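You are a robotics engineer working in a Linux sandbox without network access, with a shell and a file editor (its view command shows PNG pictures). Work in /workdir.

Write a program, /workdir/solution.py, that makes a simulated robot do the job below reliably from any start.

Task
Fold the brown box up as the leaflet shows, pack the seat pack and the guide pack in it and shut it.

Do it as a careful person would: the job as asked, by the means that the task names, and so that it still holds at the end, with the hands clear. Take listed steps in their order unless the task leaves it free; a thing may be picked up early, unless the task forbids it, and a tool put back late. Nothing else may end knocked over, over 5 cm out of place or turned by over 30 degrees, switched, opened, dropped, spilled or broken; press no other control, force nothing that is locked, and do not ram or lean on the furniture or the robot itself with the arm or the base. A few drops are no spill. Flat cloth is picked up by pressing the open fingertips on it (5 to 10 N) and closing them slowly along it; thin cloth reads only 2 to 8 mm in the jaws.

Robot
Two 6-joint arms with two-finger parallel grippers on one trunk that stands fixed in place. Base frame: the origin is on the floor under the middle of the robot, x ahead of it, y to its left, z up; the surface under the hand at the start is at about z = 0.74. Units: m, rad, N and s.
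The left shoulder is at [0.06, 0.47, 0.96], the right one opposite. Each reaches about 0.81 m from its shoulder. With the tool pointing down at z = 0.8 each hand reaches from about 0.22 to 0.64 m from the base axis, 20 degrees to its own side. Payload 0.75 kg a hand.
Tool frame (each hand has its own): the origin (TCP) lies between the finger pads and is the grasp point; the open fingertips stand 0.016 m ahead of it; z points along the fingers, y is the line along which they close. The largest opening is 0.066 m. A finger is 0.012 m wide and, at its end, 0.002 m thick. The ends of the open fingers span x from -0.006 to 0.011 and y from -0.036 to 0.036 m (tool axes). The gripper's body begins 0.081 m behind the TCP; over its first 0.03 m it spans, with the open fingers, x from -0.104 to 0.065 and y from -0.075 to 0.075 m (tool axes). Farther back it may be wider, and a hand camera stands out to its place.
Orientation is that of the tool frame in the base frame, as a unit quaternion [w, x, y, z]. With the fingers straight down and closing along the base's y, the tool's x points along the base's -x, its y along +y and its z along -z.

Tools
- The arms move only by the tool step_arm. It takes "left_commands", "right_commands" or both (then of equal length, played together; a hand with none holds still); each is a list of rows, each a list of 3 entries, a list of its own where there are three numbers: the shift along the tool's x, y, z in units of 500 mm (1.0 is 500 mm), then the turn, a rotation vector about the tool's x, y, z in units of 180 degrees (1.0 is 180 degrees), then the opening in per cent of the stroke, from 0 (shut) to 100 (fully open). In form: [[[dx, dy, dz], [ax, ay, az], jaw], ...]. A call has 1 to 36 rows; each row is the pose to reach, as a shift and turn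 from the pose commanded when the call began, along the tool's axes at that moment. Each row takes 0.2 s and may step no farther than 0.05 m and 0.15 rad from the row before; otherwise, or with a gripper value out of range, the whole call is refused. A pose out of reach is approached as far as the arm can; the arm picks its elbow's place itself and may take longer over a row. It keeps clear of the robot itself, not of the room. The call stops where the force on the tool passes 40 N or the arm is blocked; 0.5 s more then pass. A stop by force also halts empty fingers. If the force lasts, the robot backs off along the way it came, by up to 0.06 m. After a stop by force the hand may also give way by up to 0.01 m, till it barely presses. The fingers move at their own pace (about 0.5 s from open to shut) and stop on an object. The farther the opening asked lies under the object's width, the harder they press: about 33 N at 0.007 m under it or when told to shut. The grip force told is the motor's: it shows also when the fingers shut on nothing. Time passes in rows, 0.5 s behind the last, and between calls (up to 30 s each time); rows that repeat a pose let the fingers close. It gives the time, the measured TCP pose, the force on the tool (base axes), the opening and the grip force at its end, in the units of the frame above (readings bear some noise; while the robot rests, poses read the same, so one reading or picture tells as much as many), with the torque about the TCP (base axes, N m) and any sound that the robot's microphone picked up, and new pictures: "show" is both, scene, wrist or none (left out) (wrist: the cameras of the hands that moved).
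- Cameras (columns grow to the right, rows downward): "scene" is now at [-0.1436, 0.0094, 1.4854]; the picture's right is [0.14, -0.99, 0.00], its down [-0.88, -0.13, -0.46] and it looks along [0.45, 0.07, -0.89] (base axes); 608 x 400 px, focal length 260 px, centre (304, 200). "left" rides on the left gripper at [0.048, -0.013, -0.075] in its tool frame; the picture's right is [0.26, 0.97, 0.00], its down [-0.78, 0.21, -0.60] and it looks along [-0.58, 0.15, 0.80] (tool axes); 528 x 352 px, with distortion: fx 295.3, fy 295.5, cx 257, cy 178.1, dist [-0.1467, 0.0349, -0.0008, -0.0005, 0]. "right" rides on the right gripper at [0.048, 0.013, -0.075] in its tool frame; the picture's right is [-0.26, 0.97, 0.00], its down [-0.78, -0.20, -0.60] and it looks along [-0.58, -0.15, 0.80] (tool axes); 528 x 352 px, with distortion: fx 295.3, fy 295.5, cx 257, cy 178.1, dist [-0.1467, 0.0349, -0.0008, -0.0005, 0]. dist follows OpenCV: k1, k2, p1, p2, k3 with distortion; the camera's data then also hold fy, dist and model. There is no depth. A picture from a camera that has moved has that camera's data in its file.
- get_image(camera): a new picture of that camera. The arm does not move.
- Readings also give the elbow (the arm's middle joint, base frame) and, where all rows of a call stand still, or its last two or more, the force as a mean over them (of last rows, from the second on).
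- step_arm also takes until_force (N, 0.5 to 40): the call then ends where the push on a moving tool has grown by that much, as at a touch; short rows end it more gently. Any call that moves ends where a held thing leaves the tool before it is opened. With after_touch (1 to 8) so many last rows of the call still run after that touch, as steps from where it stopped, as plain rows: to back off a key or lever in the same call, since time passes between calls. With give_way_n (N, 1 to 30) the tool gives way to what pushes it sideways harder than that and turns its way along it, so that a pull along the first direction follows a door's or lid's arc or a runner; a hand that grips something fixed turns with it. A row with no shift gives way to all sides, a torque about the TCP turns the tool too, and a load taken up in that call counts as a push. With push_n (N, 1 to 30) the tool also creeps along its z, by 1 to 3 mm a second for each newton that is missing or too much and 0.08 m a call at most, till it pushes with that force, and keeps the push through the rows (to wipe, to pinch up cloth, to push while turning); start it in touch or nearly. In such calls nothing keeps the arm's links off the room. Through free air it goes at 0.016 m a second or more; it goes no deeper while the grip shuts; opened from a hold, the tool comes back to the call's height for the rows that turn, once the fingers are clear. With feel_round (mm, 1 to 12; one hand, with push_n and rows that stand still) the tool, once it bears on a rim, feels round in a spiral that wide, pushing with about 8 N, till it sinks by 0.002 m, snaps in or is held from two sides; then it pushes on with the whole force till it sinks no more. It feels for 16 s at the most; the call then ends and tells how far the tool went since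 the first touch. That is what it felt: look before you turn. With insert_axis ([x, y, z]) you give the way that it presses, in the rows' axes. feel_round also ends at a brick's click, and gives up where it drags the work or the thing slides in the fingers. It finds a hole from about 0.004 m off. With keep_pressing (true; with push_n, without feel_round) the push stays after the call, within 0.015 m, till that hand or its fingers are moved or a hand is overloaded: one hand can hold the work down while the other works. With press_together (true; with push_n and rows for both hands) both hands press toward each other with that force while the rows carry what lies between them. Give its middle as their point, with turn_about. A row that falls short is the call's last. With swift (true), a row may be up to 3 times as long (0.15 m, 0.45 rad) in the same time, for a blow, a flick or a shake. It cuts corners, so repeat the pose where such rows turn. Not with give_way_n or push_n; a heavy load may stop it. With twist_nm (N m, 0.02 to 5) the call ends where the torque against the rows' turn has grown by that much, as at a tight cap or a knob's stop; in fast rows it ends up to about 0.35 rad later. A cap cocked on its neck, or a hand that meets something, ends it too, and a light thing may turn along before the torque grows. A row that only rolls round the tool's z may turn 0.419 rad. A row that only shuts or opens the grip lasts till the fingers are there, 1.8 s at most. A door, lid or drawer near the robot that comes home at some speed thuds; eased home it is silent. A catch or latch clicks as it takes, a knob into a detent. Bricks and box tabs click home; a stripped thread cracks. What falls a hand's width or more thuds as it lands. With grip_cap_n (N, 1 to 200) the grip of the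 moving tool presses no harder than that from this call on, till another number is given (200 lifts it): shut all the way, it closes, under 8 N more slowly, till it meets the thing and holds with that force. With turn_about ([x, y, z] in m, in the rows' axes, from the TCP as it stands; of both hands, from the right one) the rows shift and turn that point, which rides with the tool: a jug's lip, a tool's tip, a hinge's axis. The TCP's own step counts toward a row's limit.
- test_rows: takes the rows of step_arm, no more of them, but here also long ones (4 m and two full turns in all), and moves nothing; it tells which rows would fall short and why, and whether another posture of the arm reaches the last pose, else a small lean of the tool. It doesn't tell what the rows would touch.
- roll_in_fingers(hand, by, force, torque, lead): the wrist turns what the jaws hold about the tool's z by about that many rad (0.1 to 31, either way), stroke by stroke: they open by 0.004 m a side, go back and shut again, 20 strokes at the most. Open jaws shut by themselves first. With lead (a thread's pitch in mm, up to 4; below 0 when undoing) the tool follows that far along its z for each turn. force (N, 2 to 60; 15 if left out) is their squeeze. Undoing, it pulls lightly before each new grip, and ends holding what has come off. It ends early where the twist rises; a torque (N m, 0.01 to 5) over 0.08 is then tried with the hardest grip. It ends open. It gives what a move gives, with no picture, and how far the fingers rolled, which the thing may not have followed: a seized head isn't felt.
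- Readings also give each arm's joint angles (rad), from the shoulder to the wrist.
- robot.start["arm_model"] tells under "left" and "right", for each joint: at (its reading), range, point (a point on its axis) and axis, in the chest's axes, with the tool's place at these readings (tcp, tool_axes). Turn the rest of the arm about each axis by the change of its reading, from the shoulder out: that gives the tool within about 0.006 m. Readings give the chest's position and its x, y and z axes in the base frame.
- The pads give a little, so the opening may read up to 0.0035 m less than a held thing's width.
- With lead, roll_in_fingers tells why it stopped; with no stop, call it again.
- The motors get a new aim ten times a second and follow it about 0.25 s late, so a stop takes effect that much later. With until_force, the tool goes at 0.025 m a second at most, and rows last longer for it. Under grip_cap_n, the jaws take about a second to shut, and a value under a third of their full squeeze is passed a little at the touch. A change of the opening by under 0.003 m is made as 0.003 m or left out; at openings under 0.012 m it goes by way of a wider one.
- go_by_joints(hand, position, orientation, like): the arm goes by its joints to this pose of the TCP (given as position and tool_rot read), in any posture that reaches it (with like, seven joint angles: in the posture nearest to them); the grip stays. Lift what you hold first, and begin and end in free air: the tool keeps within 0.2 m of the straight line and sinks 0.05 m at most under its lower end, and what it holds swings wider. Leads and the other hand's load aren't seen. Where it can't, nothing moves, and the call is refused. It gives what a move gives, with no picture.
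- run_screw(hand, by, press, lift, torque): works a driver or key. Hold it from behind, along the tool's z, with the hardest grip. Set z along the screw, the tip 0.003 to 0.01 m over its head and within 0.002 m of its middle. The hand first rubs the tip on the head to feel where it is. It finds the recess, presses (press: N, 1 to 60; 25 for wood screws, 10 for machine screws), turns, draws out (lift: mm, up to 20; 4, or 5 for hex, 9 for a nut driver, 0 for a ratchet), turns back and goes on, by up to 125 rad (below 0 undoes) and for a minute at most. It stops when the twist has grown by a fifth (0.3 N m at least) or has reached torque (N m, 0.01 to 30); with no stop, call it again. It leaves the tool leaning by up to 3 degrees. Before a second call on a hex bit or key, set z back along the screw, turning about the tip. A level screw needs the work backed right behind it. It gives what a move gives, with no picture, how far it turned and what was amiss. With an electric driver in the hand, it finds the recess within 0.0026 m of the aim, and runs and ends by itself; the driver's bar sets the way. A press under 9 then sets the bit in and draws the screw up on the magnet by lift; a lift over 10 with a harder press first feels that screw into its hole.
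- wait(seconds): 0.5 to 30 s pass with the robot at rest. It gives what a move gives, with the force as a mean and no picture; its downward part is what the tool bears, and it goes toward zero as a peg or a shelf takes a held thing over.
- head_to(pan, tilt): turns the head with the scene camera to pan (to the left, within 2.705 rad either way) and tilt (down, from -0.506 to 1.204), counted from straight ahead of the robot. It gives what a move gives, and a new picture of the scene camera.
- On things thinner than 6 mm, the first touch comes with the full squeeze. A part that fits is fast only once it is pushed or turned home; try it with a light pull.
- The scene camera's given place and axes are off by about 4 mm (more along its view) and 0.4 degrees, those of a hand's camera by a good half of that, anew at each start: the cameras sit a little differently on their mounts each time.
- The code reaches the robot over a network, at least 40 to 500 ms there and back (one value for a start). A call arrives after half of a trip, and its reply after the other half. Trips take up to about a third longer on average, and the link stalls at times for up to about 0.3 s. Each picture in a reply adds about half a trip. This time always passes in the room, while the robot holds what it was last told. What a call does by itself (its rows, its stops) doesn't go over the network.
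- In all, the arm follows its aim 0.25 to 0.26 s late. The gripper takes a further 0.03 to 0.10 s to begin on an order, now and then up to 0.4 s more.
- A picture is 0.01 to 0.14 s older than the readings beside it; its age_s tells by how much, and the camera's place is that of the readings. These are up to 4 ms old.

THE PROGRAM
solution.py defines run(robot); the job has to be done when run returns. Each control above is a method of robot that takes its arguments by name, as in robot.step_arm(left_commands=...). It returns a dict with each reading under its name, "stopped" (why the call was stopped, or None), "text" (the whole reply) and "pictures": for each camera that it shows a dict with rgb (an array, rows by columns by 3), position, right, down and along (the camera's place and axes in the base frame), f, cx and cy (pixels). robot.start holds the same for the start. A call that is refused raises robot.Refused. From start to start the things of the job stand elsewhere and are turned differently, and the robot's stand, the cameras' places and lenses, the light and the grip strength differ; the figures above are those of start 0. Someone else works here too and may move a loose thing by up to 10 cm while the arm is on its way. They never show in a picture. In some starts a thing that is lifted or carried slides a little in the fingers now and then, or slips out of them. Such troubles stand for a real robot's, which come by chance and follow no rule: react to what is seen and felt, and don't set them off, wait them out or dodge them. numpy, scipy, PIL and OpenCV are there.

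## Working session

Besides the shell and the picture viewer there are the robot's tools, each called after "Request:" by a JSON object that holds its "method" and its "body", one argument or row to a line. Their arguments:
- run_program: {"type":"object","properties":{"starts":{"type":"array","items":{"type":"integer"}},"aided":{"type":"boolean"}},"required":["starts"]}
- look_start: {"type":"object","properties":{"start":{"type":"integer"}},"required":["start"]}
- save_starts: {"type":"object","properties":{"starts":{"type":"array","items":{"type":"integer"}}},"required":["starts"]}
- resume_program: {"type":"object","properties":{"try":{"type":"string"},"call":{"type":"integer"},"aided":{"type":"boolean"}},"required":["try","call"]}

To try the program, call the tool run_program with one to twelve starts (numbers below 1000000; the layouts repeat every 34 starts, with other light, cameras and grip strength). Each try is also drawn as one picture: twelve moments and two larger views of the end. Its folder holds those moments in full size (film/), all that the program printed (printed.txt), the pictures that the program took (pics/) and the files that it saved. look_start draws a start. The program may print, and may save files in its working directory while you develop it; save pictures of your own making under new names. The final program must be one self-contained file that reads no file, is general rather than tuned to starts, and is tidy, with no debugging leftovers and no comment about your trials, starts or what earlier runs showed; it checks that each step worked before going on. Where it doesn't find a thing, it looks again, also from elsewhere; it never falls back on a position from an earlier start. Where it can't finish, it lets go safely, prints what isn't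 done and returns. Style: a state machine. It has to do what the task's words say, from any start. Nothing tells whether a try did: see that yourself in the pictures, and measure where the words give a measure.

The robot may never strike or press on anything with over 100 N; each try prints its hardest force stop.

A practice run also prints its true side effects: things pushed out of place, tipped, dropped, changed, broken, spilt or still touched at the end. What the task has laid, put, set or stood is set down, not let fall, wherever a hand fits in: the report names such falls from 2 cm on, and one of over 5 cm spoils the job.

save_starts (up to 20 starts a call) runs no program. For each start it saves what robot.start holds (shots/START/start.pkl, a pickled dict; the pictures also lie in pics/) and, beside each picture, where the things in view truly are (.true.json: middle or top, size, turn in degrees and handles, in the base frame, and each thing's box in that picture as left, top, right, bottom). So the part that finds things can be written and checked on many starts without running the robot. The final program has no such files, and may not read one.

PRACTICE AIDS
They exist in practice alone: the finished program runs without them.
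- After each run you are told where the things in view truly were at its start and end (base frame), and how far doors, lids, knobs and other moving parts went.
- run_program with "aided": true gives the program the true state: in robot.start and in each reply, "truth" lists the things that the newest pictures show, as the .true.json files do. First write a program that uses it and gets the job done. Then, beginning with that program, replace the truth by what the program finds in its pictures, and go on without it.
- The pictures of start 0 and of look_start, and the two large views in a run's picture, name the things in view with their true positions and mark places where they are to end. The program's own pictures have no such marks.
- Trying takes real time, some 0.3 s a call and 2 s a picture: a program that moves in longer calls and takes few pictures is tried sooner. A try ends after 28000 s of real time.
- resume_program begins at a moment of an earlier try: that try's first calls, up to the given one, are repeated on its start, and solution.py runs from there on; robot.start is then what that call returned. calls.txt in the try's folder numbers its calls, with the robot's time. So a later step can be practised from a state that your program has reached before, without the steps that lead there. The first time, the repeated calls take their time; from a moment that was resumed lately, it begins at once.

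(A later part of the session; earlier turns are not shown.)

Request:
{"method": "run_program", "body": {
  "starts": [0,6,12,20],
  "aided": true
}}

```text
start 0: the program ran to its end; ended at 552 s after 224 calls; force stops 0; side effects: none; picture: runs/055_start0/film.png
truly, at the start (base frame, m): brown box middle [0.401, -0.208, 0.741], turned 135.0 degrees; seat pack middle [0.349, 0.057, 0.752], turned -95.0 degrees; brown box inside top [0.4, -0.209, 0.743], turned 135.0 degrees; guide pack middle [0.487, 0.136, 0.75], turned -49.0 degrees; brown box back wall middle [0.335, -0.274, 0.741], turned to -0.0 degrees (shut 90.0, open 0.0); brown box left back ear middle [0.409, -0.346, 0.741], turned to 0.0 degrees (shut 90.0, open 0.0); brown box lid middle [0.273, -0.336, 0.741], turned to 0.0 degrees (shut 90.0, open 0.0); brown box left side middle [0.474, -0.281, 0.741], turned to 0.0 degrees (shut 90.0, open 0.0); brown box left lid wing middle [0.337, -0.404, 0.741], turned to 0.0 degrees (shut 90.0, open 0.0); brown box right back ear middle [0.263, -0.201, 0.741], turned to 0.0 degrees (shut 90.0, open 0.0); brown box right side middle [0.329, -0.135, 0.741], turned to 0.0 degrees (shut 90.0, open 0.0); brown box right lid wing middle [0.205, -0.272, 0.741], turned to 0.0 degrees (shut 90.0, open 0.0); brown box front wall middle [0.467, -0.142, 0.741], turned to -0.0 degrees (shut 90.0, open 0.0); brown box lid flap middle [0.214, -0.395, 0.741], turned to 0.0 degrees (shut 90.0, open 0.0); brown box left front ear middle [0.542, -0.214, 0.741], turned to -0.0 degrees (shut 90.0, open 0.0); brown box wall top middle [0.485, -0.124, 0.741], turned to -0.0 degrees (shut 90.0, open 0.0)
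truly, at the end (base frame, m): brown box middle [0.383, -0.19, 0.742], turned -180.0 degrees; seat pack middle [0.345, 0.25, 0.752], turned -91.0 degrees; brown box inside top [0.383, -0.192, 0.743], turned -180.0 degrees; guide pack middle [0.485, 0.247, 0.75], turned -91.0 degrees; brown box right back ear middle [0.324, -0.26, 0.765], turned to 85.7 degrees (shut 90.0, open 0.0); brown box right side middle [0.299, -0.19, 0.763], turned to 85.2 degrees (shut 90.0, open 0.0); brown box back wall middle [0.383, -0.283, 0.742], turned to -0.0 degrees (shut 90.0, open 0.0); brown box left back ear middle [0.443, -0.26, 0.766], turned to 86.2 degrees (shut 90.0, open 0.0); brown box right front ear middle [0.326, -0.12, 0.765], turned to 85.8 degrees (shut 90.0, open 0.0); brown box right lid wing middle [0.29, -0.374, 0.742], turned to 0.3 degrees (shut 90.0, open 0.0); brown box lid middle [0.383, -0.371, 0.741], turned to 0.0 degrees (shut 90.0, open 0.0); brown box left side middle [0.467, -0.19, 0.763], turned to 82.1 degrees (shut 90.0, open 0.0); brown box left front ear middle [0.44, -0.119, 0.767], turned to 85.6 degrees (shut 90.0, open 0.0); brown box front wall middle [0.382, -0.097, 0.742], turned to -0.0 degrees (shut 90.0, open 0.0); brown box left lid wing middle [0.476, -0.374, 0.742], turned to 0.3 degrees (shut 90.0, open 0.0); brown box wall top middle [0.382, -0.072, 0.742], turned to -0.1 degrees (shut 90.0, open 0.0)
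truly, parts that move: brown box back wall turns from 90 (shut) to 0 (open) degrees: -0 at the start, -0.5 to 0.2 on the way, -0 at the end; brown box left back ear turns from 90 (shut) to 0 (open) degrees: 0 at the start, -11.8 to 147.6 on the way, 86.2 at the end; brown box lid turns from 90 (shut) to 0 (open) degrees: 0 at the start, -0.1 to 0.2 on the way, 0 at the end; brown box left side turns from 90 (shut) to 0 (open) degrees: 0 at the start, 0 to 140 on the way, 82.1 at the end; brown box left lid wing turns from 90 (shut) to 0 (open) degrees: 0 at the start, 0 to 0.5 on the way, 0.3 at the end; brown box right back ear turns from 90 (shut) to 0 (open) degrees: 0 at the start, -6.8 to 147.4 on the way, 85.7 at the end; brown box right side turns from 90 (shut) to 0 (open) degrees: 0 at the start, 0 to 142.2 on the way, 85.2 at the end; brown box right lid wing turns from 90 (shut) to 0 (open) degrees: 0 at the start, 0 to 0.5 on the way, 0.3 at the end

start 6: the program ran to its end; ended at 577 s after 234 calls; force stops 0; side effects: none; picture: runs/055_start6/film.png
truly, at the start (base frame, m): brown box middle [0.425, -0.033, 0.741], turned -150.0 degrees; seat pack middle [0.401, 0.2, 0.752], turned -104.0 degrees; brown box inside top [0.426, -0.034, 0.743], turned -150.0 degrees; guide pack middle [0.525, 0.198, 0.75], turned -83.0 degrees; brown box right side middle [0.336, -0.085, 0.741], turned to 0.0 degrees (shut 90.0, open 0.0); brown box right back ear middle [0.383, -0.165, 0.741], turned to 0.0 degrees (shut 90.0, open 0.0); brown box right front ear middle [0.288, -0.003, 0.741], turned to -0.0 degrees (shut 90.0, open 0.0); brown box back wall middle [0.473, -0.113, 0.741], turned to -0.0 degrees (shut 90.0, open 0.0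); brown box front wall middle [0.378, 0.048, 0.741], turned to -0.0 degrees (shut 90.0, open 0.0); brown box wall top middle [0.366, 0.069, 0.741], turned to -0.0 degrees (shut 90.0, open 0.0); brown box right lid wing middle [0.438, -0.239, 0.741], turned to 0.0 degrees (shut 90.0, open 0.0); brown box inner wall middle [0.353, 0.09, 0.741], turned to 0.0 degrees (shut 90.0, open 0.0); brown box lid middle [0.517, -0.189, 0.741], turned to 0.0 degrees (shut 90.0, open 0.0); brown box left side middle [0.514, 0.019, 0.741], turned to 0.0 degrees (shut 90.0, open 0.0); brown box left front ear middle [0.466, 0.102, 0.741], turned to -0.0 degrees (shut 90.0, open 0.0); brown box left back ear middle [0.561, -0.061, 0.741], turned to 0.0 degrees (shut 90.0, open 0.0)
truly, at the end (base frame, m): brown box middle [0.384, -0.187, 0.742], turned -179.0 degrees; seat pack middle [0.408, 0.248, 0.752], turned -91.0 degrees; brown box inside top [0.384, -0.189, 0.743], turned -179.0 degrees; guide pack middle [0.487, 0.278, 0.75], turned -90.0 degrees; brown box right back ear middle [0.326, -0.258, 0.765], turned to 85.4 degrees (shut 90.0, open 0.0); brown box right side middle [0.3, -0.189, 0.763], turned to 84.8 degrees (shut 90.0, open 0.0); brown box back wall middle [0.386, -0.28, 0.742], turned to 0.1 degrees (shut 90.0, open 0.0); brown box left back ear middle [0.444, -0.256, 0.765], turned to 85.9 degrees (shut 90.0, open 0.0); brown box right lid wing middle [0.294, -0.373, 0.742], turned to 0.2 degrees (shut 90.0, open 0.0); brown box lid middle [0.387, -0.368, 0.741], turned to 0.1 degrees (shut 90.0, open 0.0); brown box right front ear middle [0.326, -0.118, 0.766], turned to 86.2 degrees (shut 90.0, open 0.0); brown box left side middle [0.467, -0.186, 0.763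], turned to 85.3 degrees (shut 90.0, open 0.0); brown box left front ear middle [0.439, -0.116, 0.766], turned to 85.8 degrees (shut 90.0, open 0.0); brown box front wall middle [0.382, -0.094, 0.742], turned to -0.6 degrees (shut 90.0, open 0.0); brown box left lid wing middle [0.48, -0.369, 0.742], turned to 0.2 degrees (shut 90.0, open 0.0); brown box wall top middle [0.382, -0.069, 0.742], turned to 0.1 degrees (shut 90.0, open 0.0)
truly, parts that move: brown box right side turns from 90 (shut) to 0 (open) degrees: 0 at the start, 0 to 141.5 on the way, 84.8 at the end; brown box right back ear turns from 90 (shut) to 0 (open) degrees: 0 at the start, -14.9 to 147 on the way, 85.4 at the end; brown box right front ear turns from 90 (shut) to 0 (open) degrees: -0 at the start, -14.9 to 146.6 on the way, 86.2 at the end; brown box back wall turns from 90 (shut) to 0 (open) degrees: -0 at the start, -0.4 to 0.3 on the way, 0.1 at the end; brown box front wall turns from 90 (shut) to 0 (open) degrees: -0 at the start, -1.8 to 0.5 on the way, -0.6 at the end; brown box wall top turns from 90 (shut) to 0 (open) degrees: -0 at the start, -0.1 to 0.3 on the way, 0.1 at the end; brown box right lid wing turns from 90 (shut) to 0 (open) degrees: 0 at the start, 0 to 0.3 on the way, 0.2 at the end; brown box inner wall turns from 90 (shut) to 0 (open) degrees: 0 at the start, 0 to 1.1 on the way, 0.4 at the end

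start 12: the program ran to its end; ended at 1108 s after 503 calls; force stops 0; side effects: none; picture: runs/055_start12/film.png
truly, at the start (base frame, m): brown box middle [0.529, -0.181, 0.741], turned 2.0 degrees; seat pack middle [0.43, 0.244, 0.752], turned 84.0 degrees; brown box inside top [0.529, -0.179, 0.743], turned 2.0 degrees; guide pack middle [0.548, 0.283, 0.75], turned 121.0 degrees; brown box left back ear middle [0.422, -0.093, 0.741], turned to 0.0 degrees (shut 90.0, open 0.0); brown box left side middle [0.426, -0.185, 0.741], turned to 0.0 degrees (shut 90.0, open 0.0); brown box left lid wing middle [0.428, -0.001, 0.741], turned to 0.0 degrees (shut 90.0, open 0.0); brown box left front ear middle [0.43, -0.281, 0.741], turned to -0.0 degrees (shut 90.0, open 0.0); brown box back wall middle [0.525, -0.088, 0.741], turned to -0.0 degrees (shut 90.0, open 0.0); brown box lid flap middle [0.518, 0.083, 0.741], turned to 0.0 degrees (shut 90.0, open 0.0); brown box lid middle [0.521, 0.0, 0.741], turned to 0.0 degrees (shut 90.0, open 0.0); brown box front wall middle [0.533, -0.274, 0.741], turned to -0.0 degrees (shut 90.0, open 0.0); brown box wall top middle [0.534, -0.299, 0.741], turned to -0.0 degrees (shut 90.0, open 0.0); brown box inner wall middle [0.535, -0.324, 0.741], turned to 0.0 degrees (shut 90.0, open 0.0); brown box right back ear middle [0.628, -0.084, 0.741], turned to 0.0 degrees (shut 90.0, open 0.0); brown box right side middle [0.632, -0.177, 0.741], turned to 0.0 degrees (shut 90.0, open 0.0)
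truly, at the end (base frame, m): brown box middle [0.396, -0.186, 0.742], turned -173.0 degrees; seat pack middle [0.43, 0.244, 0.752], turned 84.0 degrees; brown box inside top [0.396, -0.188, 0.743], turned -173.0 degrees; guide pack middle [0.548, 0.283, 0.75], turned 121.0 degrees; brown box right back ear middle [0.344, -0.263, 0.767], turned to 85.9 degrees (shut 90.0, open 0.0); brown box right side middle [0.312, -0.197, 0.763], turned to 80.7 degrees (shut 90.0, open 0.0); brown box back wall middle [0.408, -0.278, 0.742], turned to -0.3 degrees (shut 90.0, open 0.0); brown box left back ear middle [0.464, -0.247, 0.765], turned to 86.4 degrees (shut 90.0, open 0.0); brown box right lid wing middle [0.327, -0.38, 0.742], turned to 0.5 degrees (shut 90.0, open 0.0); brown box right front ear middle [0.329, -0.124, 0.767], turned to 85.6 degrees (shut 90.0, open 0.0); brown box lid middle [0.419, -0.366, 0.741], turned to 0.2 degrees (shut 90.0, open 0.0); brown box left side middle [0.479, -0.175, 0.763], turned to 84.3 degrees (shut 90.0, open 0.0); brown box left front ear middle [0.443, -0.109, 0.766], turned to 85.6 degrees (shut 90.0, open 0.0); brown box front wall middle [0.384, -0.093, 0.742], turned to 0.1 degrees (shut 90.0, open 0.0); brown box left lid wing middle [0.512, -0.357, 0.742], turned to 0.5 degrees (shut 90.0, open 0.0); brown box wall top middle [0.381, -0.069, 0.742], turned to -0.0 degrees (shut 90.0, open 0.0)
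truly, parts that move: brown box left back ear turns from 90 (shut) to 0 (open) degrees: 0 at the start, -13.5 to 146.7 on the way, 86.4 at the end; brown box left side turns from 90 (shut) to 0 (open) degrees: 0 at the start, 0 to 140.8 on the way, 84.3 at the end; brown box left lid wing turns from 90 (shut) to 0 (open) degrees: 0 at the start, 0 to 0.9 on the way, 0.5 at the end; brown box left front ear turns from 90 (shut) to 0 (open) degrees: -0 at the start, -13.5 to 145.7 on the way, 85.6 at the end; brown box back wall turns from 90 (shut) to 0 (open) degrees: -0 at the start, -0.7 to 0.2 on the way, -0.3 at the end; brown box lid flap turns from 90 (shut) to 0 (open) degrees: 0 at the start, 0 to 0 on the way, 0 at the end; brown box lid turns from 90 (shut) to 0 (open) degrees: 0 at the start, -0.2 to 0.3 on the way, 0.2 at the end; brown box front wall turns from 90 (shut) to 0 (open) degrees: -0 at the start, -3 to 0.7 on the way, 0.1 at the end

start 20: the program ran to its end; ended at 620 s after 274 calls; force stops 0; side effects: none; picture: runs/055_start20/film.png
truly, at the start (base frame, m): brown box middle [0.342, -0.165, 0.741], turned 15.0 degrees; seat pack middle [0.316, 0.238, 0.752], turned -174.0 degrees; brown box inside top [0.342, -0.163, 0.743], turned 15.0 degrees; guide pack middle [0.436, 0.153, 0.75], turned -103.0 degrees; brown box left side middle [0.243, -0.192, 0.741], turned to 0.0 degrees (shut 90.0, open 0.0); brown box front wall middle [0.367, -0.255, 0.741], turned to -0.0 degrees (shut 90.0, open 0.0); brown box back wall middle [0.318, -0.075, 0.741], turned to -0.0 degrees (shut 90.0, open 0.0); brown box lid flap middle [0.273, 0.09, 0.741], turned to 0.0 degrees (shut 90.0, open 0.0); brown box left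 front ear middle [0.268, -0.284, 0.741], turned to -0.0 degrees (shut 90.0, open 0.0); brown box left back ear middle [0.219, -0.103, 0.741], turned to 0.0 degrees (shut 90.0, open 0.0); brown box wall top middle [0.374, -0.279, 0.741], turned to -0.0 degrees (shut 90.0, open 0.0); brown box lid middle [0.295, 0.01, 0.741], turned to 0.0 degrees (shut 90.0, open 0.0); brown box right side middle [0.442, -0.138, 0.741], turned to 0.0 degrees (shut 90.0, open 0.0); brown box inner wall middle [0.38, -0.303, 0.741], turned to 0.0 degrees (shut 90.0, open 0.0); brown box right lid wing middle [0.384, 0.037, 0.741], turned to 0.0 degrees (shut 90.0, open 0.0); brown box left lid wing middle [0.204, -0.012, 0.741], turned to 0.0 degrees (shut 90.0, open 0.0)
truly, at the end (base frame, m): brown box middle [0.392, -0.184, 0.742], turned -178.0 degrees; seat pack middle [0.316, 0.238, 0.752], turned -174.0 degrees; brown box inside top [0.392, -0.186, 0.743], turned -178.0 degrees; guide pack middle [0.428, 0.252, 0.75], turned -89.0 degrees; brown box right back ear middle [0.335, -0.256, 0.765], turned to 86.9 degrees (shut 90.0, open 0.0); brown box right side middle [0.308, -0.187, 0.763], turned to 83.9 degrees (shut 90.0, open 0.0); brown box back wall middle [0.395, -0.277, 0.741], turned to 0.0 degrees (shut 90.0, open 0.0); brown box left back ear middle [0.453, -0.252, 0.765], turned to 85.9 degrees (shut 90.0, open 0.0); brown box right lid wing middle [0.305, -0.371, 0.742], turned to 1.0 degrees (shut 90.0, open 0.0); brown box right front ear middle [0.332, -0.116, 0.766], turned to 85.5 degrees (shut 90.0, open 0.0); brown box lid middle [0.398, -0.365, 0.741], turned to 0.0 degrees (shut 90.0, open 0.0); brown box left side middle [0.475, -0.181, 0.763], turned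 to 85.1 degrees (shut 90.0, open 0.0); brown box left front ear middle [0.446, -0.112, 0.765], turned to 85.9 degrees (shut 90.0, open 0.0); brown box front wall middle [0.388, -0.091, 0.742], turned to 0.0 degrees (shut 90.0, open 0.0); brown box left lid wing middle [0.492, -0.365, 0.742], turned to 0.8 degrees (shut 90.0, open 0.0); brown box wall top middle [0.388, -0.066, 0.742], turned to -0.0 degrees (shut 90.0, open 0.0)
truly, parts that move: brown box left side turns from 90 (shut) to 0 (open) degrees: 0 at the start, 0 to 142.6 on the way, 85.1 at the end; brown box front wall turns from 90 (shut) to 0 (open) degrees: -0 at the start, -2 to 1.1 on the way, 0 at the end; brown box back wall turns from 90 (shut) to 0 (open) degrees: -0 at the start, -0.5 to 0.2 on the way, 0 at the end; brown box lid flap turns from 90 (shut) to 0 (open) degrees: 0 at the start, 0 to 0 on the way, 0 at the end; brown box left front ear turns from 90 (shut) to 0 (open) degrees: -0 at the start, -18.8 to 147 on the way, 85.9 at the end; brown box left back ear turns from 90 (shut) to 0 (open) degrees: 0 at the start, -18.8 to 147.6 on the way, 85.9 at the end; brown box wall top turns from 90 (shut) to 0 (open) degrees: -0 at the start, -0.1 to 0.9 on the way, -0 at the end; brown box lid turns from 90 (shut) to 0 (open) degrees: 0 at the start, -0.2 to 0.3 on the way, 0 at the end
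```

```bash
cd /workdir; cat > dev/sum.sh <<'E'
#!/bin/bash
# sum.sh [n]: states and troubles of the last run
cd /workdir; r=$(ls -d runs/*/ | tail -1 | cut -c6-8); r=${1:-$r}
for d in runs/${r}_*; do echo "== $d $(grep '^##' $d/out.txt | awk '{printf "%s:%s ",$3,$2}')$(grep '^## end' $d/out.txt | cut -d' ' -f4-7)"; grep -E "FAIL|^[a-z_]+:|Error|Trouble|Lost" $d/out.txt | cut -c1-190 | head -${N:-8}; done
E
chmod +x dev/sum.sh; dev/sum.sh
```

```text
== runs/055_start0 look:0 calibrate:5 clear_table:49 turn_blank:74 raise_sides:74 fold_ears:174 crease_front:224 224:end t 552 real 676
== runs/055_start12 look:0 calibrate:5 clear_table:49 turn_blank:52 raise_sides:114 raise_sides:272 raise_sides:340 fold_ears:446 crease_front:503 503:end t 1108 real 1407
raise_sides: a side does not stay up
 v 335 slide.drag brown s FAIL 0.06/66 s1 moved[0 0 0] err[2.4 62.6 -5.7] side+ 86/83 |  
raise_sides: the brown box is not where it was
== runs/055_start20 look:0 calibrate:5 clear_table:49 turn_blank:63 raise_sides:126 fold_ears:223 crease_front:274 274:end t 620 real 818
== runs/055_start6 look:0 calibrate:5 clear_table:49 turn_blank:74 raise_sides:74 fold_ears:183 crease_front:234 234:end t 577 real 715
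```

```bash
cd /workdir; ls; wc -l src/* dev/*.py; cat src/a_base.py
```

```text
__pycache__
dev
pics
runs
shots
solution.py
src
start0
   212 src/a_base.py
   175 src/b_arm.py
   318 src/c_sight.py
   157 src/d_rig.py
   144 src/e_bench.py
   434 src/f_job.py
     9 dev/angs.py
    13 dev/build.py
    21 dev/calib.py
    80 dev/dry.py
    69 dev/dry2.py
    32 dev/exp.py
    32 dev/geo.py
    13 dev/lagp.py
    99 dev/lib0.py
   135 dev/lib1.py
    59 dev/model.py
    13 dev/mont.py
   188 dev/ops.py
    49 dev/view.py
   107 dev/vis0.py
    33 dev/vt.py
    13 dev/wr.py
    88 dev/wrap.py
  2493 total
"""Fold the brown box as the leaflet shows, pack the seat pack and the guide pack in it and shut it.

Poses in the base frame are in metres. Places on the box are in millimetres, in its own axes as
it lies flat: u across, v from the lid toward the front wall, w up. Angles are in degrees.
"""
import copy
import itertools
import re

import cv2
import numpy as np
from scipy.spatial.transform import Rotation

LEFT, RIGHT = HANDS = ('left', 'right')
SCENE = 'scene'
X, Y, Z = np.eye(3)
FREE = np.zeros(3)
TABLE = 0.74
CARD = 0.003
CENTROID = -60                                             # v of the flat blank's middle
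END = {1: '+', -1: '-'}


class Trouble(Exception):
    """A step did not go as it should."""


class Lost(Trouble):
    """A thing is not where it was last seen."""

    def __init__(self, thing):
        super().__init__('the %s is not where it was' % thing.name)
        self.thing = thing


# ---------------------------------------------------------------- geometry

def sind(angle):
    return np.sin(np.radians(angle))


def cosd(angle):
    return np.cos(np.radians(angle))


def polar(angle):
    return np.array([cosd(angle), sind(angle)])


def wrap(angle, half_turn=np.pi):
    return (angle + half_turn) % (2 * half_turn) - half_turn


def norm(vector):
    return float(np.linalg.norm(vector))


def unit(vector):
    return np.array(vector, float) / norm(vector)


def turned(rotvec):
    return cv2.Rodrigues(np.array(rotvec, float))[0]


def rotvec(R):
    return Rotation.from_matrix(R).as_rotvec()


def spin(axis, angle):
    return turned(np.array(axis) * np.radians(angle))


def axes(z, x):
    """The frame whose z lies along z and whose x lies nearest to x."""
    z = unit(z)
    x = unit(np.array(x, float) - z * np.dot(x, z))
    return np.column_stack([x, np.cross(z, x), z])


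def orthonormal(columns):
    u, _, vt = np.linalg.svd(np.array(columns, float).T)
    return u @ vt


def leaning(azimuth, tilt):
    """Fingers down but for a tilt toward the azimuth, closing across it; the camera looks that way."""
    return spin(Z, azimuth) @ spin(Y, -tilt) @ axes(-Z, -X)


def cuboid(xs, ys, zs):
    return np.array([(x, y, z) for x in xs for y in ys for z in zs], float)


def steps(first, last, size):
    """Even steps of at most this size, without the first value."""
    count = int(np.max(np.abs(np.subtract(last, first)) / size)) + 1
    return np.linspace(first, last, count + 1)[1:]


DOWN = leaning(0, 0)


# ---------------------------------------------------------------- the things

def panel(parent, pivot, axis, outline, thick=CARD):
    """A flat convex piece that turns about a crease in its parent."""
    ring = np.c_[outline, np.zeros(len(outline))] * 1e-3
    return dict(parent=parent, pivot=np.array([*pivot, 0]) * 1e-3, axis=np.array([*axis, 0.]),
                corners=np.r_[ring + Z * thick / 2, ring - Z * thick / 2])


def both_sides(half):
    return half + [(-u, v) for u, v in half[::-1]]


def blank_panels():
    """The cut of the blank. Names end in + or - for the side of u."""
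    cut = {
        'base': panel(None, (0, 0), (1, 0), both_sides([(81.5, -71.6), (81.5, 71.6)])),
        'front': panel('base', (0, 71.6), (1, 0), both_sides([(82.5, 71.6), (82.5, 114.6)])),
        'top': panel('front', (0, 114.6), (1, 0), both_sides([(78.9, 114.6), (78.5, 121.4)])),
        'inner': panel('top', (0, 121.4), (1, 0), both_sides([(78.5, 121.4), (76.1, 162.5)])),
        'back': panel('base', (0, -71.6), (-1, 0), both_sides([(81.1, -114.5), (81.1, -71.6)])),
        'lid': panel('back', (0, -114.5), (-1, 0), both_sides([(77.5, -247.6), (77, -114.5)])),
        'flap': panel('lid', (0, -247.6), (-1, 0), both_sides([(60.3, -282.1), (72.2, -247.6)])),
    }
    for s, end in END.items():
        def own(outline):
            return [(s * u, v) for u, v in outline]
        cut['side' + end] = panel('base', (s * 81.5, 0), (0, -s), own(
            [(81.5, -68.2), (124.5, -68.2), (124.5, 68.2), (81.5, 68.2)]))
        cut['front ear' + end] = panel('side' + end, (0, 68.2), (1, 0), own(
            [(84.7, 68.2), (122.5, 68.2), (122.5, 103.1), (112.7, 123.1), (84.7, 123.1)]))
        cut['back ear' + end] = panel('side' + end, (0, -68.2), (-1, 0), own(
            [(84.7, -119.3), (112.3, -119.3), (122.5, -99.3), (122.5, -68.2), (84.7, -68.2)]))
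        cut['wing' + end] = panel('lid', (s * 77, 0), (0, -s), own(
            [(77, -241), (111.6, -227.4), (111.6, -160.1), (104.3, -145.5), (97.1, -134.6),
             (88.8, -125.7), (77, -121.5)]))
    return cut


class Thing:
    """The place of a thing and the angles of its creases. Its tint weighs a pixel's warmth and
    greenness so that the thing stands out from the table."""

    def __init__(self, name, panels, tint):
        self.name, self.panels, self.tint = name, panels, tint
        self.size = np.ptp(panels['base']['corners'], axis=0)
        self.keys = ['x', 'y', 'z', 'yaw'] + [key for key in panels if key != 'base']
        self.state = {**dict.fromkeys(self.keys, 0.), 'x': .4, 'z': TABLE + self.size[2] / 2}

    def __getitem__(self, key):
        return self.state[key]

    def but(self, changes):
        other = copy.copy(self)
        other.state = {**self.state, **changes}
        return other

    def placed(self, x, y, yaw):
        return self.but(dict(x=x, y=y, yaw=yaw))

    @property
    def R(self):
        return spin(Z, self['yaw'])

    @property
    def middle(self):
        return np.array([self['x'], self['y'], self['z']])

    def frame(self, name):
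        piece = self.panels[name]
        if piece['parent'] is None:
            return self.R, self.middle
        R, origin = self.frame(piece['parent'])
        bend = spin(piece['axis'], self[name])
        return R @ bend, origin + R @ (piece['pivot'] - bend @ piece['pivot'])

    def at(self, u, v, w=0, on='base'):
        R, origin = self.frame(on)
        return origin + R @ np.array([u, v, w]) * 1e-3

    def local(self, point):
        return (point - self.middle) @ self.R * 1e3

    def solids(self):
        frames = {name: self.frame(name) for name in self.panels}
        return {name: self.panels[name]['corners'] @ R.T + origin for name, (R, origin) in frames.items()}

    def corners(self):
        return np.vstack(list(self.solids().values()))

    def carried(self, pose, other):
        """Where a pose goes if it keeps its place on this thing as that moves to the other's place."""
        turn = other.R @ self.R.T
        return other.middle + turn @ (pose[0] - self.middle), turn @ pose[1]

    def follow(self, before, after):
        """Move along the table as a hand did that went from one pose to another."""
        turn = np.degrees(rotvec(after[1] @ before[1].T)[2])
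        x, y, _ = after[0] + spin(Z, turn) @ (self.middle - before[0])
        self.state = self.placed(x, y, self['yaw'] + turn).state

    def carries(self, crease, name):
        return name is not None and (name == crease or self.carries(crease, self.panels[name]['parent']))


def pack(name, length, width, height, tint):
    outline = both_sides([(length / 2, -width / 2), (length / 2, width / 2)])
    return Thing(name, {'base': panel(None, (0, 0), (1, 0), outline, height * 1e-3)}, tint)
```

```bash
cd /workdir; cat src/f_job.py
```

```text
# ---------------------------------------------------------------- the folds

VIEWS = [(0, 56, -10, .27), (56, 56, -15, .26), (110, 56, 0, .24), (60, 140, 15, .22),      # the hand's roll, the azimuth and
         (20, -20, 10, .22), (150, 56, 10, .22), (90, 56, 5, .2)]                           # size of its tilt, its distance
CURL = [(40, 46, 37, 0, 4, 4), (40, 48, 25, 0, 6, 5), (30, 39, 25, 0, 6, 5),                # lean, gap, height, lead of the
        (19, 30, 26, 1, 6, 5), (9, 18.5, 26, 2, 6, 4), (0, 10, 26, 1, 2, 3)]                # jaws, force inward and down
PACKING = .37, .03, 0


class Pinch:
    """Raising a side with one hand: one fingertip holds the floor down at a depth inside the
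    crease, while the other pushes on the side's edge and the hand tips over. It is worked out
    in the plane across the crease."""

    HEIGHT = 43

    def __init__(self, box, end):
        self.out, self.axis = box.R @ X * end, box.R @ Y * -end
        self.origin, self.R = box.at(end * 81.5, -20), box.R @ leaning(90, 0)
        self.angle = box['side' + END[end]]
        self.tip = -1.8 if self.angle < 10 else -1
        self.depth = min(63 - self.edge(self.angle)[0], self.HEIGHT - 2)
        self.wide = min(68, self.edge(self.angle)[0] + self.depth + 7)

    def edge(self, angle):
        return self.HEIGHT * polar(angle) + 1.5 * polar(angle - 90)

    def inner(self, tip):
        return np.array([-self.depth, 1 + 2 * sind(max(tip, 0))])

    def contact(self, angle, tip):
        """How far up the outer finger the side's edge lies."""
        return (self.edge(angle) - self.inner(tip)) @ polar(tip + 90)

    def gap(self, angle, tip):
        if angle - tip < 85:
            return (self.edge(angle) - self.inner(tip)) @ polar(tip) - .079 * max(self.contact(angle, tip), 0)
        return (1.5 - polar(angle - 90) @ self.inner(tip)) / (polar(angle - 90) @ polar(tip))

    def row(self, tip, gap, down=0., push=0., lead=0., up=0.):
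        out, height = self.inner(tip) + gap / 2 * polar(tip)
        moment = np.cross(self.out * gap / 2e3 * cosd(tip), Z * down)
        return (self.origin + (self.out * out + Z * (height + up)) * 1e-3, spin(self.axis, tip) @ self.R,
                opening(gap - lead), np.r_[-Z * down - self.out * push, moment])

    def course(self, goal):
        """Tips of the hand and angles of the side: first with the edge sticking to the outer
        finger, then with it sliding up that finger."""
        course, angle = [(self.tip, self.angle)], self.angle
        for tip in steps(self.tip, 36, 2.15):
            angles = np.arange(angle, tip + 90, .25)
            angle = min(angles, key=lambda a: abs(self.contact(a, tip) - self.contact(*course[0][::-1])))
            course.append((tip, angle))
            if angle >= goal:
                return course, []
        return course, [(tip, a) for a in steps(angle, goal, 5)] if angle - tip > 36 else []


class Job(Bench):
    """The state machine. Each state checks its own work and gives the name of the next."""

    def look(self):
        for hand in self.hands:
            self.park(hand)
        for thing in [self.box] + self.packs:
            self.find(thing)
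        return 'calibrate'

    def calibrate(self):
        """Learn the joints' offsets and the cameras' mounts from several views of the flat blank."""
        for hand in self.hands:
            for roll, azimuth, tilt, distance in VIEWS:
                R = spin(np.r_[polar(-hand.side * azimuth - 90), 0], tilt) @ leaning(-hand.side * roll, 0)
                camera, along = R @ [.045, -hand.side * .013, -.092], R @ unit([-.5, hand.side * .13, .86])
                p = self.box.at(0, -30) - along * distance - camera
                while hand.reach_of(p, R) > .53:
                    p = p + unit((hand.chain.shoulder - p) * [1, 1, 0]) * .015
                hand.path().to(np.maximum(p, [.29, -1, 0]), R, step=.03).play(free=True)
                self.see(self.box, hand, shift=0, turn=0)
            self.park(hand)
        return 'clear_table'

    def clear_table(self):
        """Move packs that lie where the box is to be folded."""
        for item in self.packs:
            self.see(item, shift=.005, turn=3)
        for item in sorted(self.packs, key=self.crowding):
            if item['y'] < .21:
                other, = (other for other in self.packs if other is not item)
                spots = [item.placed(x, y, 90) for y in (.25, .28) for x in np.arange(.33, .5, .02)]
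                spot = max(spots, key=lambda spot: min(norm(spot.middle - other.middle), .1) * 10
                           - norm(spot.middle - item.middle))
                self.carry(item, lambda: spot, .03)
        self.park(self.left)
        return 'turn_blank'

    def crowding(self, item):
        """How near the other pack comes to the fingers that grip this one."""
        others = np.vstack([other.corners() for other in self.packs if other is not item])
        fingers = [item.at(0, side * 33) for side in (1, -1)]
        return -min(norm(finger - others.mean(0)) for finger in fingers)

    def carry(self, item, goal, height):
        """Pick a pack up and set it down where goal() has it, at this height over the table."""
        hand, width = self.left, item.size[1] * 1e3
        widths = width - 5, width + 3

        def take(azimuth, tilt, roll, _):
            return item.middle + Z * (.007 - item.size[2] / 2), item.R @ leaning(azimuth, tilt) @ spin(X, roll)

        def put(azimuth, tilt, _, flip):
            place = goal()
            return place.middle + Z * (.007 - item.size[2] / 2), place.R @ leaning(azimuth + flip, tilt)

        def ease(way):
            twist = hand.solve(*take(*way))[0][5] - hand.solve(*put(*way))[0][5]
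            return (min(hand.margin([take(*way)]), hand.margin([put(*way)]), .3)
                    - abs(way[1]) / 500 - abs(way[2]) / 100 - abs(twist) / 100)
        way = max(itertools.product((0, 180), (0, 12, -12, 24, -24, 36, -36), (0, 9, -9), (0, 180)), key=ease)
        self.grip(hand, item, lambda: take(*way), widths, jaw=opening(width + 18), back=.06, cap=15)
        self.sight.known.discard(item)
        try:
            self.hover(hand, *put(*way), height)
            self.check_grip(hand, widths)
            self.see(self.box, hand)
            self.set_down(hand, *put(*way), width)
        except Trouble:
            if widths[0] < hand.width < widths[1]:
                self.hover(hand, *take(*way), height)
                self.set_down(hand, *take(*way), width)
            raise Lost(item)
        item.state = goal().state
        self.sight.known.add(item)
        self.see(item, hand, shift=.004, turn=4)

    def hover(self, hand, p, R, height):
        """Carry a pack to over a pose, no higher than it has to be."""
        path = hand.path()
        path.to(np.r_[path.p[:2], max(path.p[2], TABLE + .037)], step=.008)
        path.swing(np.r_[(path.p + p)[:2] / 2, TABLE + .007 + height], R, 0).to(np.r_[p[:2], path.p[2]]).play(laden=True)

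    def set_down(self, hand, p, R, width):
        path = hand.path()
        path.to(np.r_[p[:2], path.p[2]], R).to(p, step=.006).to(force=-Z * 3).stay(2).play(laden=True)
        hand.path().to().stay(3, opening(width + 9)).by(Z * .075, step=.012).play()

    def turn_blank(self):
        """Bring the blank's front wall round to the left, where the table leaves most room for that."""
        box = self.box
        if abs(wrap(box['yaw'], 180)) > 70:
            room = self.sight.clearance(self.rig.look(SCENE), box)
            usable = (PLAN[..., 0] > .36) & (PLAN[..., 0] < .48) & (PLAN[..., 1] > -.52) & (PLAN[..., 1] < -.15)
            spot = PLAN[usable][np.argmax(np.minimum(room, .26)[usable] + .02 * PLAN[usable][:, 1])]
            for yaw in np.linspace(wrap(box['yaw'], 180), 0, 4):
                self.slide((*(spot + spin(Z, yaw) @ Y * -CENTROID * 1e-3)[:2], yaw), 2)
        return 'raise_sides'

    def raise_sides(self):
        for end in (1, -1):
            name = 'side' + END[end]
            for _ in range(8):
                if self.box[name] > 76:
                    break
                self.slide((.4, -.11, 0), 1.5)
                self.pinch(end)
            else:
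                raise Trouble('a side does not stay up')
        return 'fold_ears'

    def pinch(self, end):
        """One stroke at a side. The last bends it far over and holds it, for card springs back."""
        hand, box, name = self.right, self.box, 'side' + END[end]

        def plan():
            pinch = Pinch(box, end)
            return pinch.row(pinch.tip, pinch.wide)[:2]
        last, down = box[name] > 45, 17
        most, cap = (4, 8) if box[name] > 5 else (7, 10.5)
        path, p = self.approach(hand, box, plan, opening(Pinch(box, end).wide), .03 + .043 * sind(box[name]), grip_cap_n=cap)
        pinch = Pinch(box, end)
        path.to(p + Z * .01, jaw=opening(pinch.wide), step=.008).to(p, step=.005)
        path.through(pinch.row(pinch.tip, pinch.wide, down * k) for k in (.3, .6, 1, 1)).play()
        pinch.origin[2] += hand.pose()[0][2] - p[2]

        def row(tip, angle, share=1.):
            push = min(most, max(4, most - (tip - 10) / 2.5)) * np.clip((45 - angle + tip) / 20, 0, 1)
            return pinch.row(tip, pinch.gap(angle, tip), down, push * share, np.clip((60 - angle + tip) / 3, 1, 16) * share)
        sticking, sliding = pinch.course(141 if last else 115)
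        hand.path().add(*pinch.row(pinch.tip, pinch.wide - 3, down)).through(
            row(*sticking[0], share) for share in (0, .3, .8, 1, 1, 1)).play()
        for part, force in ((sticking[:8], cap), (sticking[8:], 8), (sliding, 13)):
            if part:
                hand.path().through(row(*point) for point in part).play(grip_cap_n=force)
        if last:
            self.rig.wait(30)
        tip = sticking[-1][0]
        path = hand.path().through(pinch.row(tip, gap, down * .6) for gap in steps(hand.width + 2, 68, 4))
        path.through(pinch.row(tip, 68, down * k, up=up) for k, up in ((.6, 0), (.3, 0), (0, 3), (0, 12), (0, 30), (0, 50)))
        path.by(Z * .03).to(R=pinch.R).play()
        ears = {edge + ' ear' + END[end]: 5 for edge in ('front', 'back')}
        self.see(box, hand, shift=.02, turn=4, creases={name: 40, **ears},
                 guesses=[{name: angle} for angle in np.arange(max(box[name], 0), 100, 20)])

    def crease(self, name, spot, grip, top, back=.035, others=lambda angle: {}):
        """Grip a panel by its faces, bend it far over, hold it there and bring it back upright."""
        hand, box = self.right, self.box

        def pose(angles):
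            bent = box.but(angles)
            return bent.at(*spot, on=name), bent.frame(name)[0] @ grip
        self.grip(hand, box, lambda: pose({}), (1, 4), back=back)
        hand.path().through(pose({name: angle, **others(angle)}) for angle in steps(box[name], top, 6.5)).stay(1).play()
        self.check_grip(hand, (1, 4))
        self.rig.wait(10)
        bent = {name: top, **others(top)}
        rest = {key: 86 if key == name else box[key] for key in bent}
        hand.path().through(pose({key: bent[key] + (rest[key] - bent[key]) * k for key in bent})
                            for k in steps(0, 1, 7 / (top - 86))).play()
        self.check_grip(hand, (1, 4))
        self.release(hand, 32, max(back, .05))
        box.state[name] = 86

    def fold_ears(self):
        box = self.box
        self.slide((.39, -.19, 0))
        self.watch(self.right)
        self.press(self.left, self.on_floor(0, 151, 90, -37), 12)
        for edge, toward in (('front', 1), ('back', -1)):
            for end in (1, -1):
                name, side = edge + ' ear' + END[end], 'side' + END[end]
                if box[name] < 75:
                    self.crease(name, (end * 108.5, toward * 100), axes(-end * X, end * toward * Y), 147,
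                                others=lambda angle: {side: min(84, box[side])})
                    self.sight.loosen(box, creases={name: 3, side: 3})
        self.lift(self.left)
        self.watch(self.left)
        return 'crease_front'

    def tip_over(self, hand, v, angle, seconds, rise, down):
        """Tip the gripped box about a crease of its floor, so that the table bends what lies beyond."""
        box, (p, R) = self.box, hand.aim()
        pivot, axis = box.at(0, v), box.R @ X * -np.sign(v)

        def row(a):
            turn = spin(axis, a)
            return pivot + turn @ (p - pivot) + Z * min(rise, a * 3e-4), turn @ R, 0, -Z * min(down, a / 15)
        hand.path().through(row(a) for a in steps(0, angle, 5)).play()
        self.rig.wait(seconds)
        hand.path().through(row(a) for a in steps(angle, 0, 5)).play()

    def crease_front(self):
        """Lift the front wall off the table, so that a finger gets under its edge."""
        hand, box = self.left, self.box
        self.slide((.385, -.05, 0))
        self.watch(self.right)
        if box['front'] < 9:
            self.grip(hand, box, lambda: (box.at(-99, 46, on='side-'), box.frame('side-')[0] @ axes(X, Y)), (1, 4))
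            self.tip_over(hand, 71.6, 62, 4, .004, 0)
            self.release(hand)
            self.watch(hand)
            box.state['front'] = 14
            self.see(box, hand, self.right, shift=.005, turn=3, creases={'front': 8, 'top': 1.5, 'inner': 1.5})
        if box['front'] < 7:
            raise Trouble('the front wall lies flat')
        return 'roll_front'

    def roll_front(self):
        """Push the front wall up by its edge, curl the inner wall over and down, and latch it."""
        hand, box = self.left, self.box
        self.press(self.right, self.on_floor(-20, -12, -90, -25), 16)

        def row(middle, lean, roll, gap, force):
            v, w = middle + polar(90 - lean) * 5.5 * sind(roll)
            return (box.at(-30, 71.6 + v, w), box.R @ spin(X, -lean) @ leaning(0, roll), opening(gap), box.R @ np.r_[0, force])

        def push(angles, out=0):
            front, top, inner = np.cumsum(angles)
            edge = 43 * polar(front) + 6.8 * polar(top) + 40 * polar(inner) + 1.5 * polar(inner - 90)
            gap, first = np.interp(inner, [30, 90, 140], [18, 44, 44]), sum(start())
            finger = edge - 8 * polar(max(inner, 75)) + polar(-40) * np.interp(inner, [120, 170], [2, 0])
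            force = np.interp(inner, [first, min(first + 40, 109), 110, 150], [0, 2.3, 2.5, 4.5]) * (out == 0)
            return row(finger + polar(-40) * gap / 2 + [out, 0], 40, 0, gap, polar(inner + 90) * force)

        def curl(lean, gap, height, lead, inward, down):
            return row([1.5, height] - polar(-lean) * gap / 2, lean, np.interp(lean, [0, 30], [30, 0]), gap - lead, [-inward, -down])

        def start():
            return np.array([box['front'], box['top'], box['inner']])
        path, _ = self.approach(hand, box, lambda: push(start(), 14)[:2], push(start())[2], grip_cap_n=200)
        path.to(*push(start(), 14)[:3], step=.01).through(push(start(), out) for out in (10, 6, 3, 0)).play()
        lead, last = FREE, start()
        for angles in np.maximum([(52, 9, 7), (76, 8, 7), (89, 12, 9), (90, 38, 12)], start()):
            lead, last = hand.track([push(k) for k in steps(last, angles, [3, 6, 6])], lead), angles
        for first, last in zip(CURL, CURL[1:]):
            hand.path().through(curl(*k) for k in np.linspace(first, last, 5)[1:]).play()
        self.check_grip(hand, (7, 16))
        box.state.update(front=90, top=52, inner=115)
        return 'latch_front'

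    def latch_front(self):
        """One hand keeps the double wall together while the other presses its top till the tabs click."""
        holder, presser, box = self.left, self.right, self.box
        p, R = holder.pose()
        holder.path().to(p, R, 0, -Z * 3).stay(3).play(grip_cap_n=7)
        for _ in range(3):
            p, R = holder.pose()
            if box.local(p)[2] > 26:
                holder.path().to(p - Z * .012, R, force=-Z * 13, step=.004).stay(2).play()
        holder.path().to(*holder.pose(), force=-Z * 5).stay(2).play()
        self.lift(presser, .06)
        R = box.R @ spin(Y, 6) @ spin(X, 25) @ leaning(-65, 0)
        presser.path().to(box.at(55, -15, 70), R, 0).to(box.at(55, 60, 70)).play(grip_cap_n=10)
        self.see(box, presser, shift=.004, turn=2, creases={'front': 1, 'top': 6, 'inner': 8})
        p, clicks = box.at(55, 66, 47.5), self.rig.clicks
        lead = presser.track([(p + Z * .005, R)] * 6, chunk=2) * [1, 1, 0]
        for force in (0, 12, 18, 25):
            presser.path().to(p + lead, force=box.R @ [0, .25 * force, -force]).stay(1).play()
        for cap in (5, 3, 5, 8):
            if self.rig.clicks == clicks:
                holder.path().to(*holder.pose(), force=-Z * 8).stay(4).play(grip_cap_n=cap)
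        presser.path().to(*presser.pose()).by(Z * .02).to(box.at(55, -40, 100)).play()
        self.release(holder, 50)
        for hand in self.hands:
            self.watch(hand)
        self.see(box, *self.hands, shift=.005, turn=3, creases={'front': 30, 'top': 30, 'inner': 40},
                 guesses=[dict(front=90, top=78, inner=102), dict(front=52, top=42, inner=70)])
        if box['front'] < 80 or self.rig.clicks == clicks:
            raise Trouble('the front wall has not latched')
        box.state.update(front=90, top=78, inner=102)
        self.sight.loosen(box, creases={'front': 1, 'top': 1, 'inner': 1})
        return 'crease_back'

    def crease_back(self):
        hand, box = self.right, self.box
        if box['back'] < 25:
            self.clamp(hand, 0, 12)
            self.steer(hand, (.385, -.11, 0))
            self.tip_over(hand, -71.6, 88, 10, 0, 3)
            self.release(hand, 50)
            box.state['back'] = 40
            self.watch(hand)
            self.see(box, *self.hands, shift=.005, turn=3, creases={'back': 12, 'lid': 4})
        if box['back'] < 20:
            raise Trouble('the back wall lies flat')
        return 'fold_lid'

    def fold_lid(self):
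        """The lid's wings and flap, with the box turned so that the right hand gets round each."""
        box = self.box
        self.clamp(self.left, -30, 30)
        for end, yaw, raised in ((1, -10, 60), (-1, 20, 45)):
            name = 'wing' + END[end]
            if box[name] < 80:
                self.steer(self.left, (.385, -.09, yaw))
                self.crease(name, (end * 103, -219), spin(Z, end * 24) @ axes(Y, -X), 146, .095,
                            lambda angle: {'back': np.interp(angle, [0, 40], [box['back'], raised])})
                self.watch(self.right)
                self.see(box, *self.hands, creases={name: 8, 'back': 5, 'lid': 3})
        if box['flap'] < 80:
            self.steer(self.left, (.385, -.11, 0))
            self.crease('flap', (0, -267), axes(Y, -X), 144, .05,
                        lambda angle: {'back': np.interp(angle, [0, 144], [box['back'], 14])})
            box.state['back'] = 27
            self.watch(self.right)
            self.see(box, *self.hands, creases={'flap': 8, 'back': 8, 'lid': 3})
        self.steer(self.left, PACKING)
        self.release(self.left, 50)
        return 'pack'

    def pack(self):
        box = self.box
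        for item, u in zip(self.packs, (31, -31)):
            self.watch(self.left)
            self.see(box, self.left, shift=.004, turn=2)
            self.see(item, shift=.005, turn=3)
            if np.abs(box.local(item.middle)[:2]).max() > 60:
                self.carry(item, lambda: item.placed(*box.at(u, -4)[:2], box['yaw'] + 90).but({'z': TABLE + CARD + item.size[2] / 2}), .054)
        return 'shut'

    def shut(self):
        """The right hand swings the lid over; the left holds the box and tucks the flap in."""
        front, back, box = self.left, self.right, self.box

        def lid(wall, angle, radius=115):
            bent = box.but({'back': wall, 'lid': angle})
            R = box.R @ leaning(90, 90 - np.interp(wall + angle, [20, 60, 90, 180], [22, 15, 15, 55]))
            return bent.at(0, -114.5 - radius, -1.5 - 5.5 * abs(bent.frame('lid')[0][:, 2] @ R[:, 0]), 'lid'), R
        self.press(front, lambda: (box.at(0, 64.6, 49.4), box.R @ leaning(90, -45)), 12)
        path, p = self.approach(back, box, lambda: lid(box['back'] - 5, 0, 125), 100)
        path.to(p).through(lid(wall, 0, np.interp(wall, [box['back'], 60], [125, 115])) for wall in steps(box['back'], 90, 4.5))
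        path.through(lid(90, angle) for angle in steps(0, 62, 3)).play()
        front.path().to(*front.pose()).to(box.at(0, 80, 56), step=.005).play()
        back.path().through(lid(90, angle) for angle in steps(62, 72, 2)).play()
        front.track([(box.at(0, v, 55), front.aim()[1]) for v in (74, 70, 66, 63, 61, 61)], chunk=2)
        back.path().through(lid(90, angle) for angle in steps(72, 80, 1.5)).play()
        front.path().to(box.at(0, 82, 55), step=.008).to(box.at(0, 82, 30)).to(box.at(0, 77, 30)).play()
        back.path().through(lid(90, angle) for angle in steps(80, 94, 1.5)).stay(3).play()
        back.path().to(*back.pose()).by(Z * .05, step=.005).play()
        front.path().back(.05).play()
        box.state.update(back=90, lid=90)
        for hand in self.hands:
            self.watch(hand)
        self.see(box, *self.hands, shift=.005, turn=3, creases={'back': 10, 'lid': 30, 'flap': 5},
                 guesses=[dict(back=90, lid=90), dict(back=88, lid=72), dict(back=60, lid=45)])
        if box['back'] + box['lid'] < 175:
            raise Trouble('the lid is not shut')
        return 'done'

    def recover(self, trouble):
        for hand in self.hands:
            hand.settle()
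            self.release(hand, 60)
        for hand in self.hands:
            self.watch(hand)
        if isinstance(trouble, Lost):
            self.find(trouble.thing)

    def run(self, state='look'):
        failures = 0
        while state != 'done':
            try:
                state, failures = getattr(self, state)(), 0
            except Trouble as trouble:
                print('%s: %s' % (state, trouble))
                failures += 1
                if failures > 2:
                    return
                self.recover(trouble)


def run(robot):
    Job(robot).run()
```

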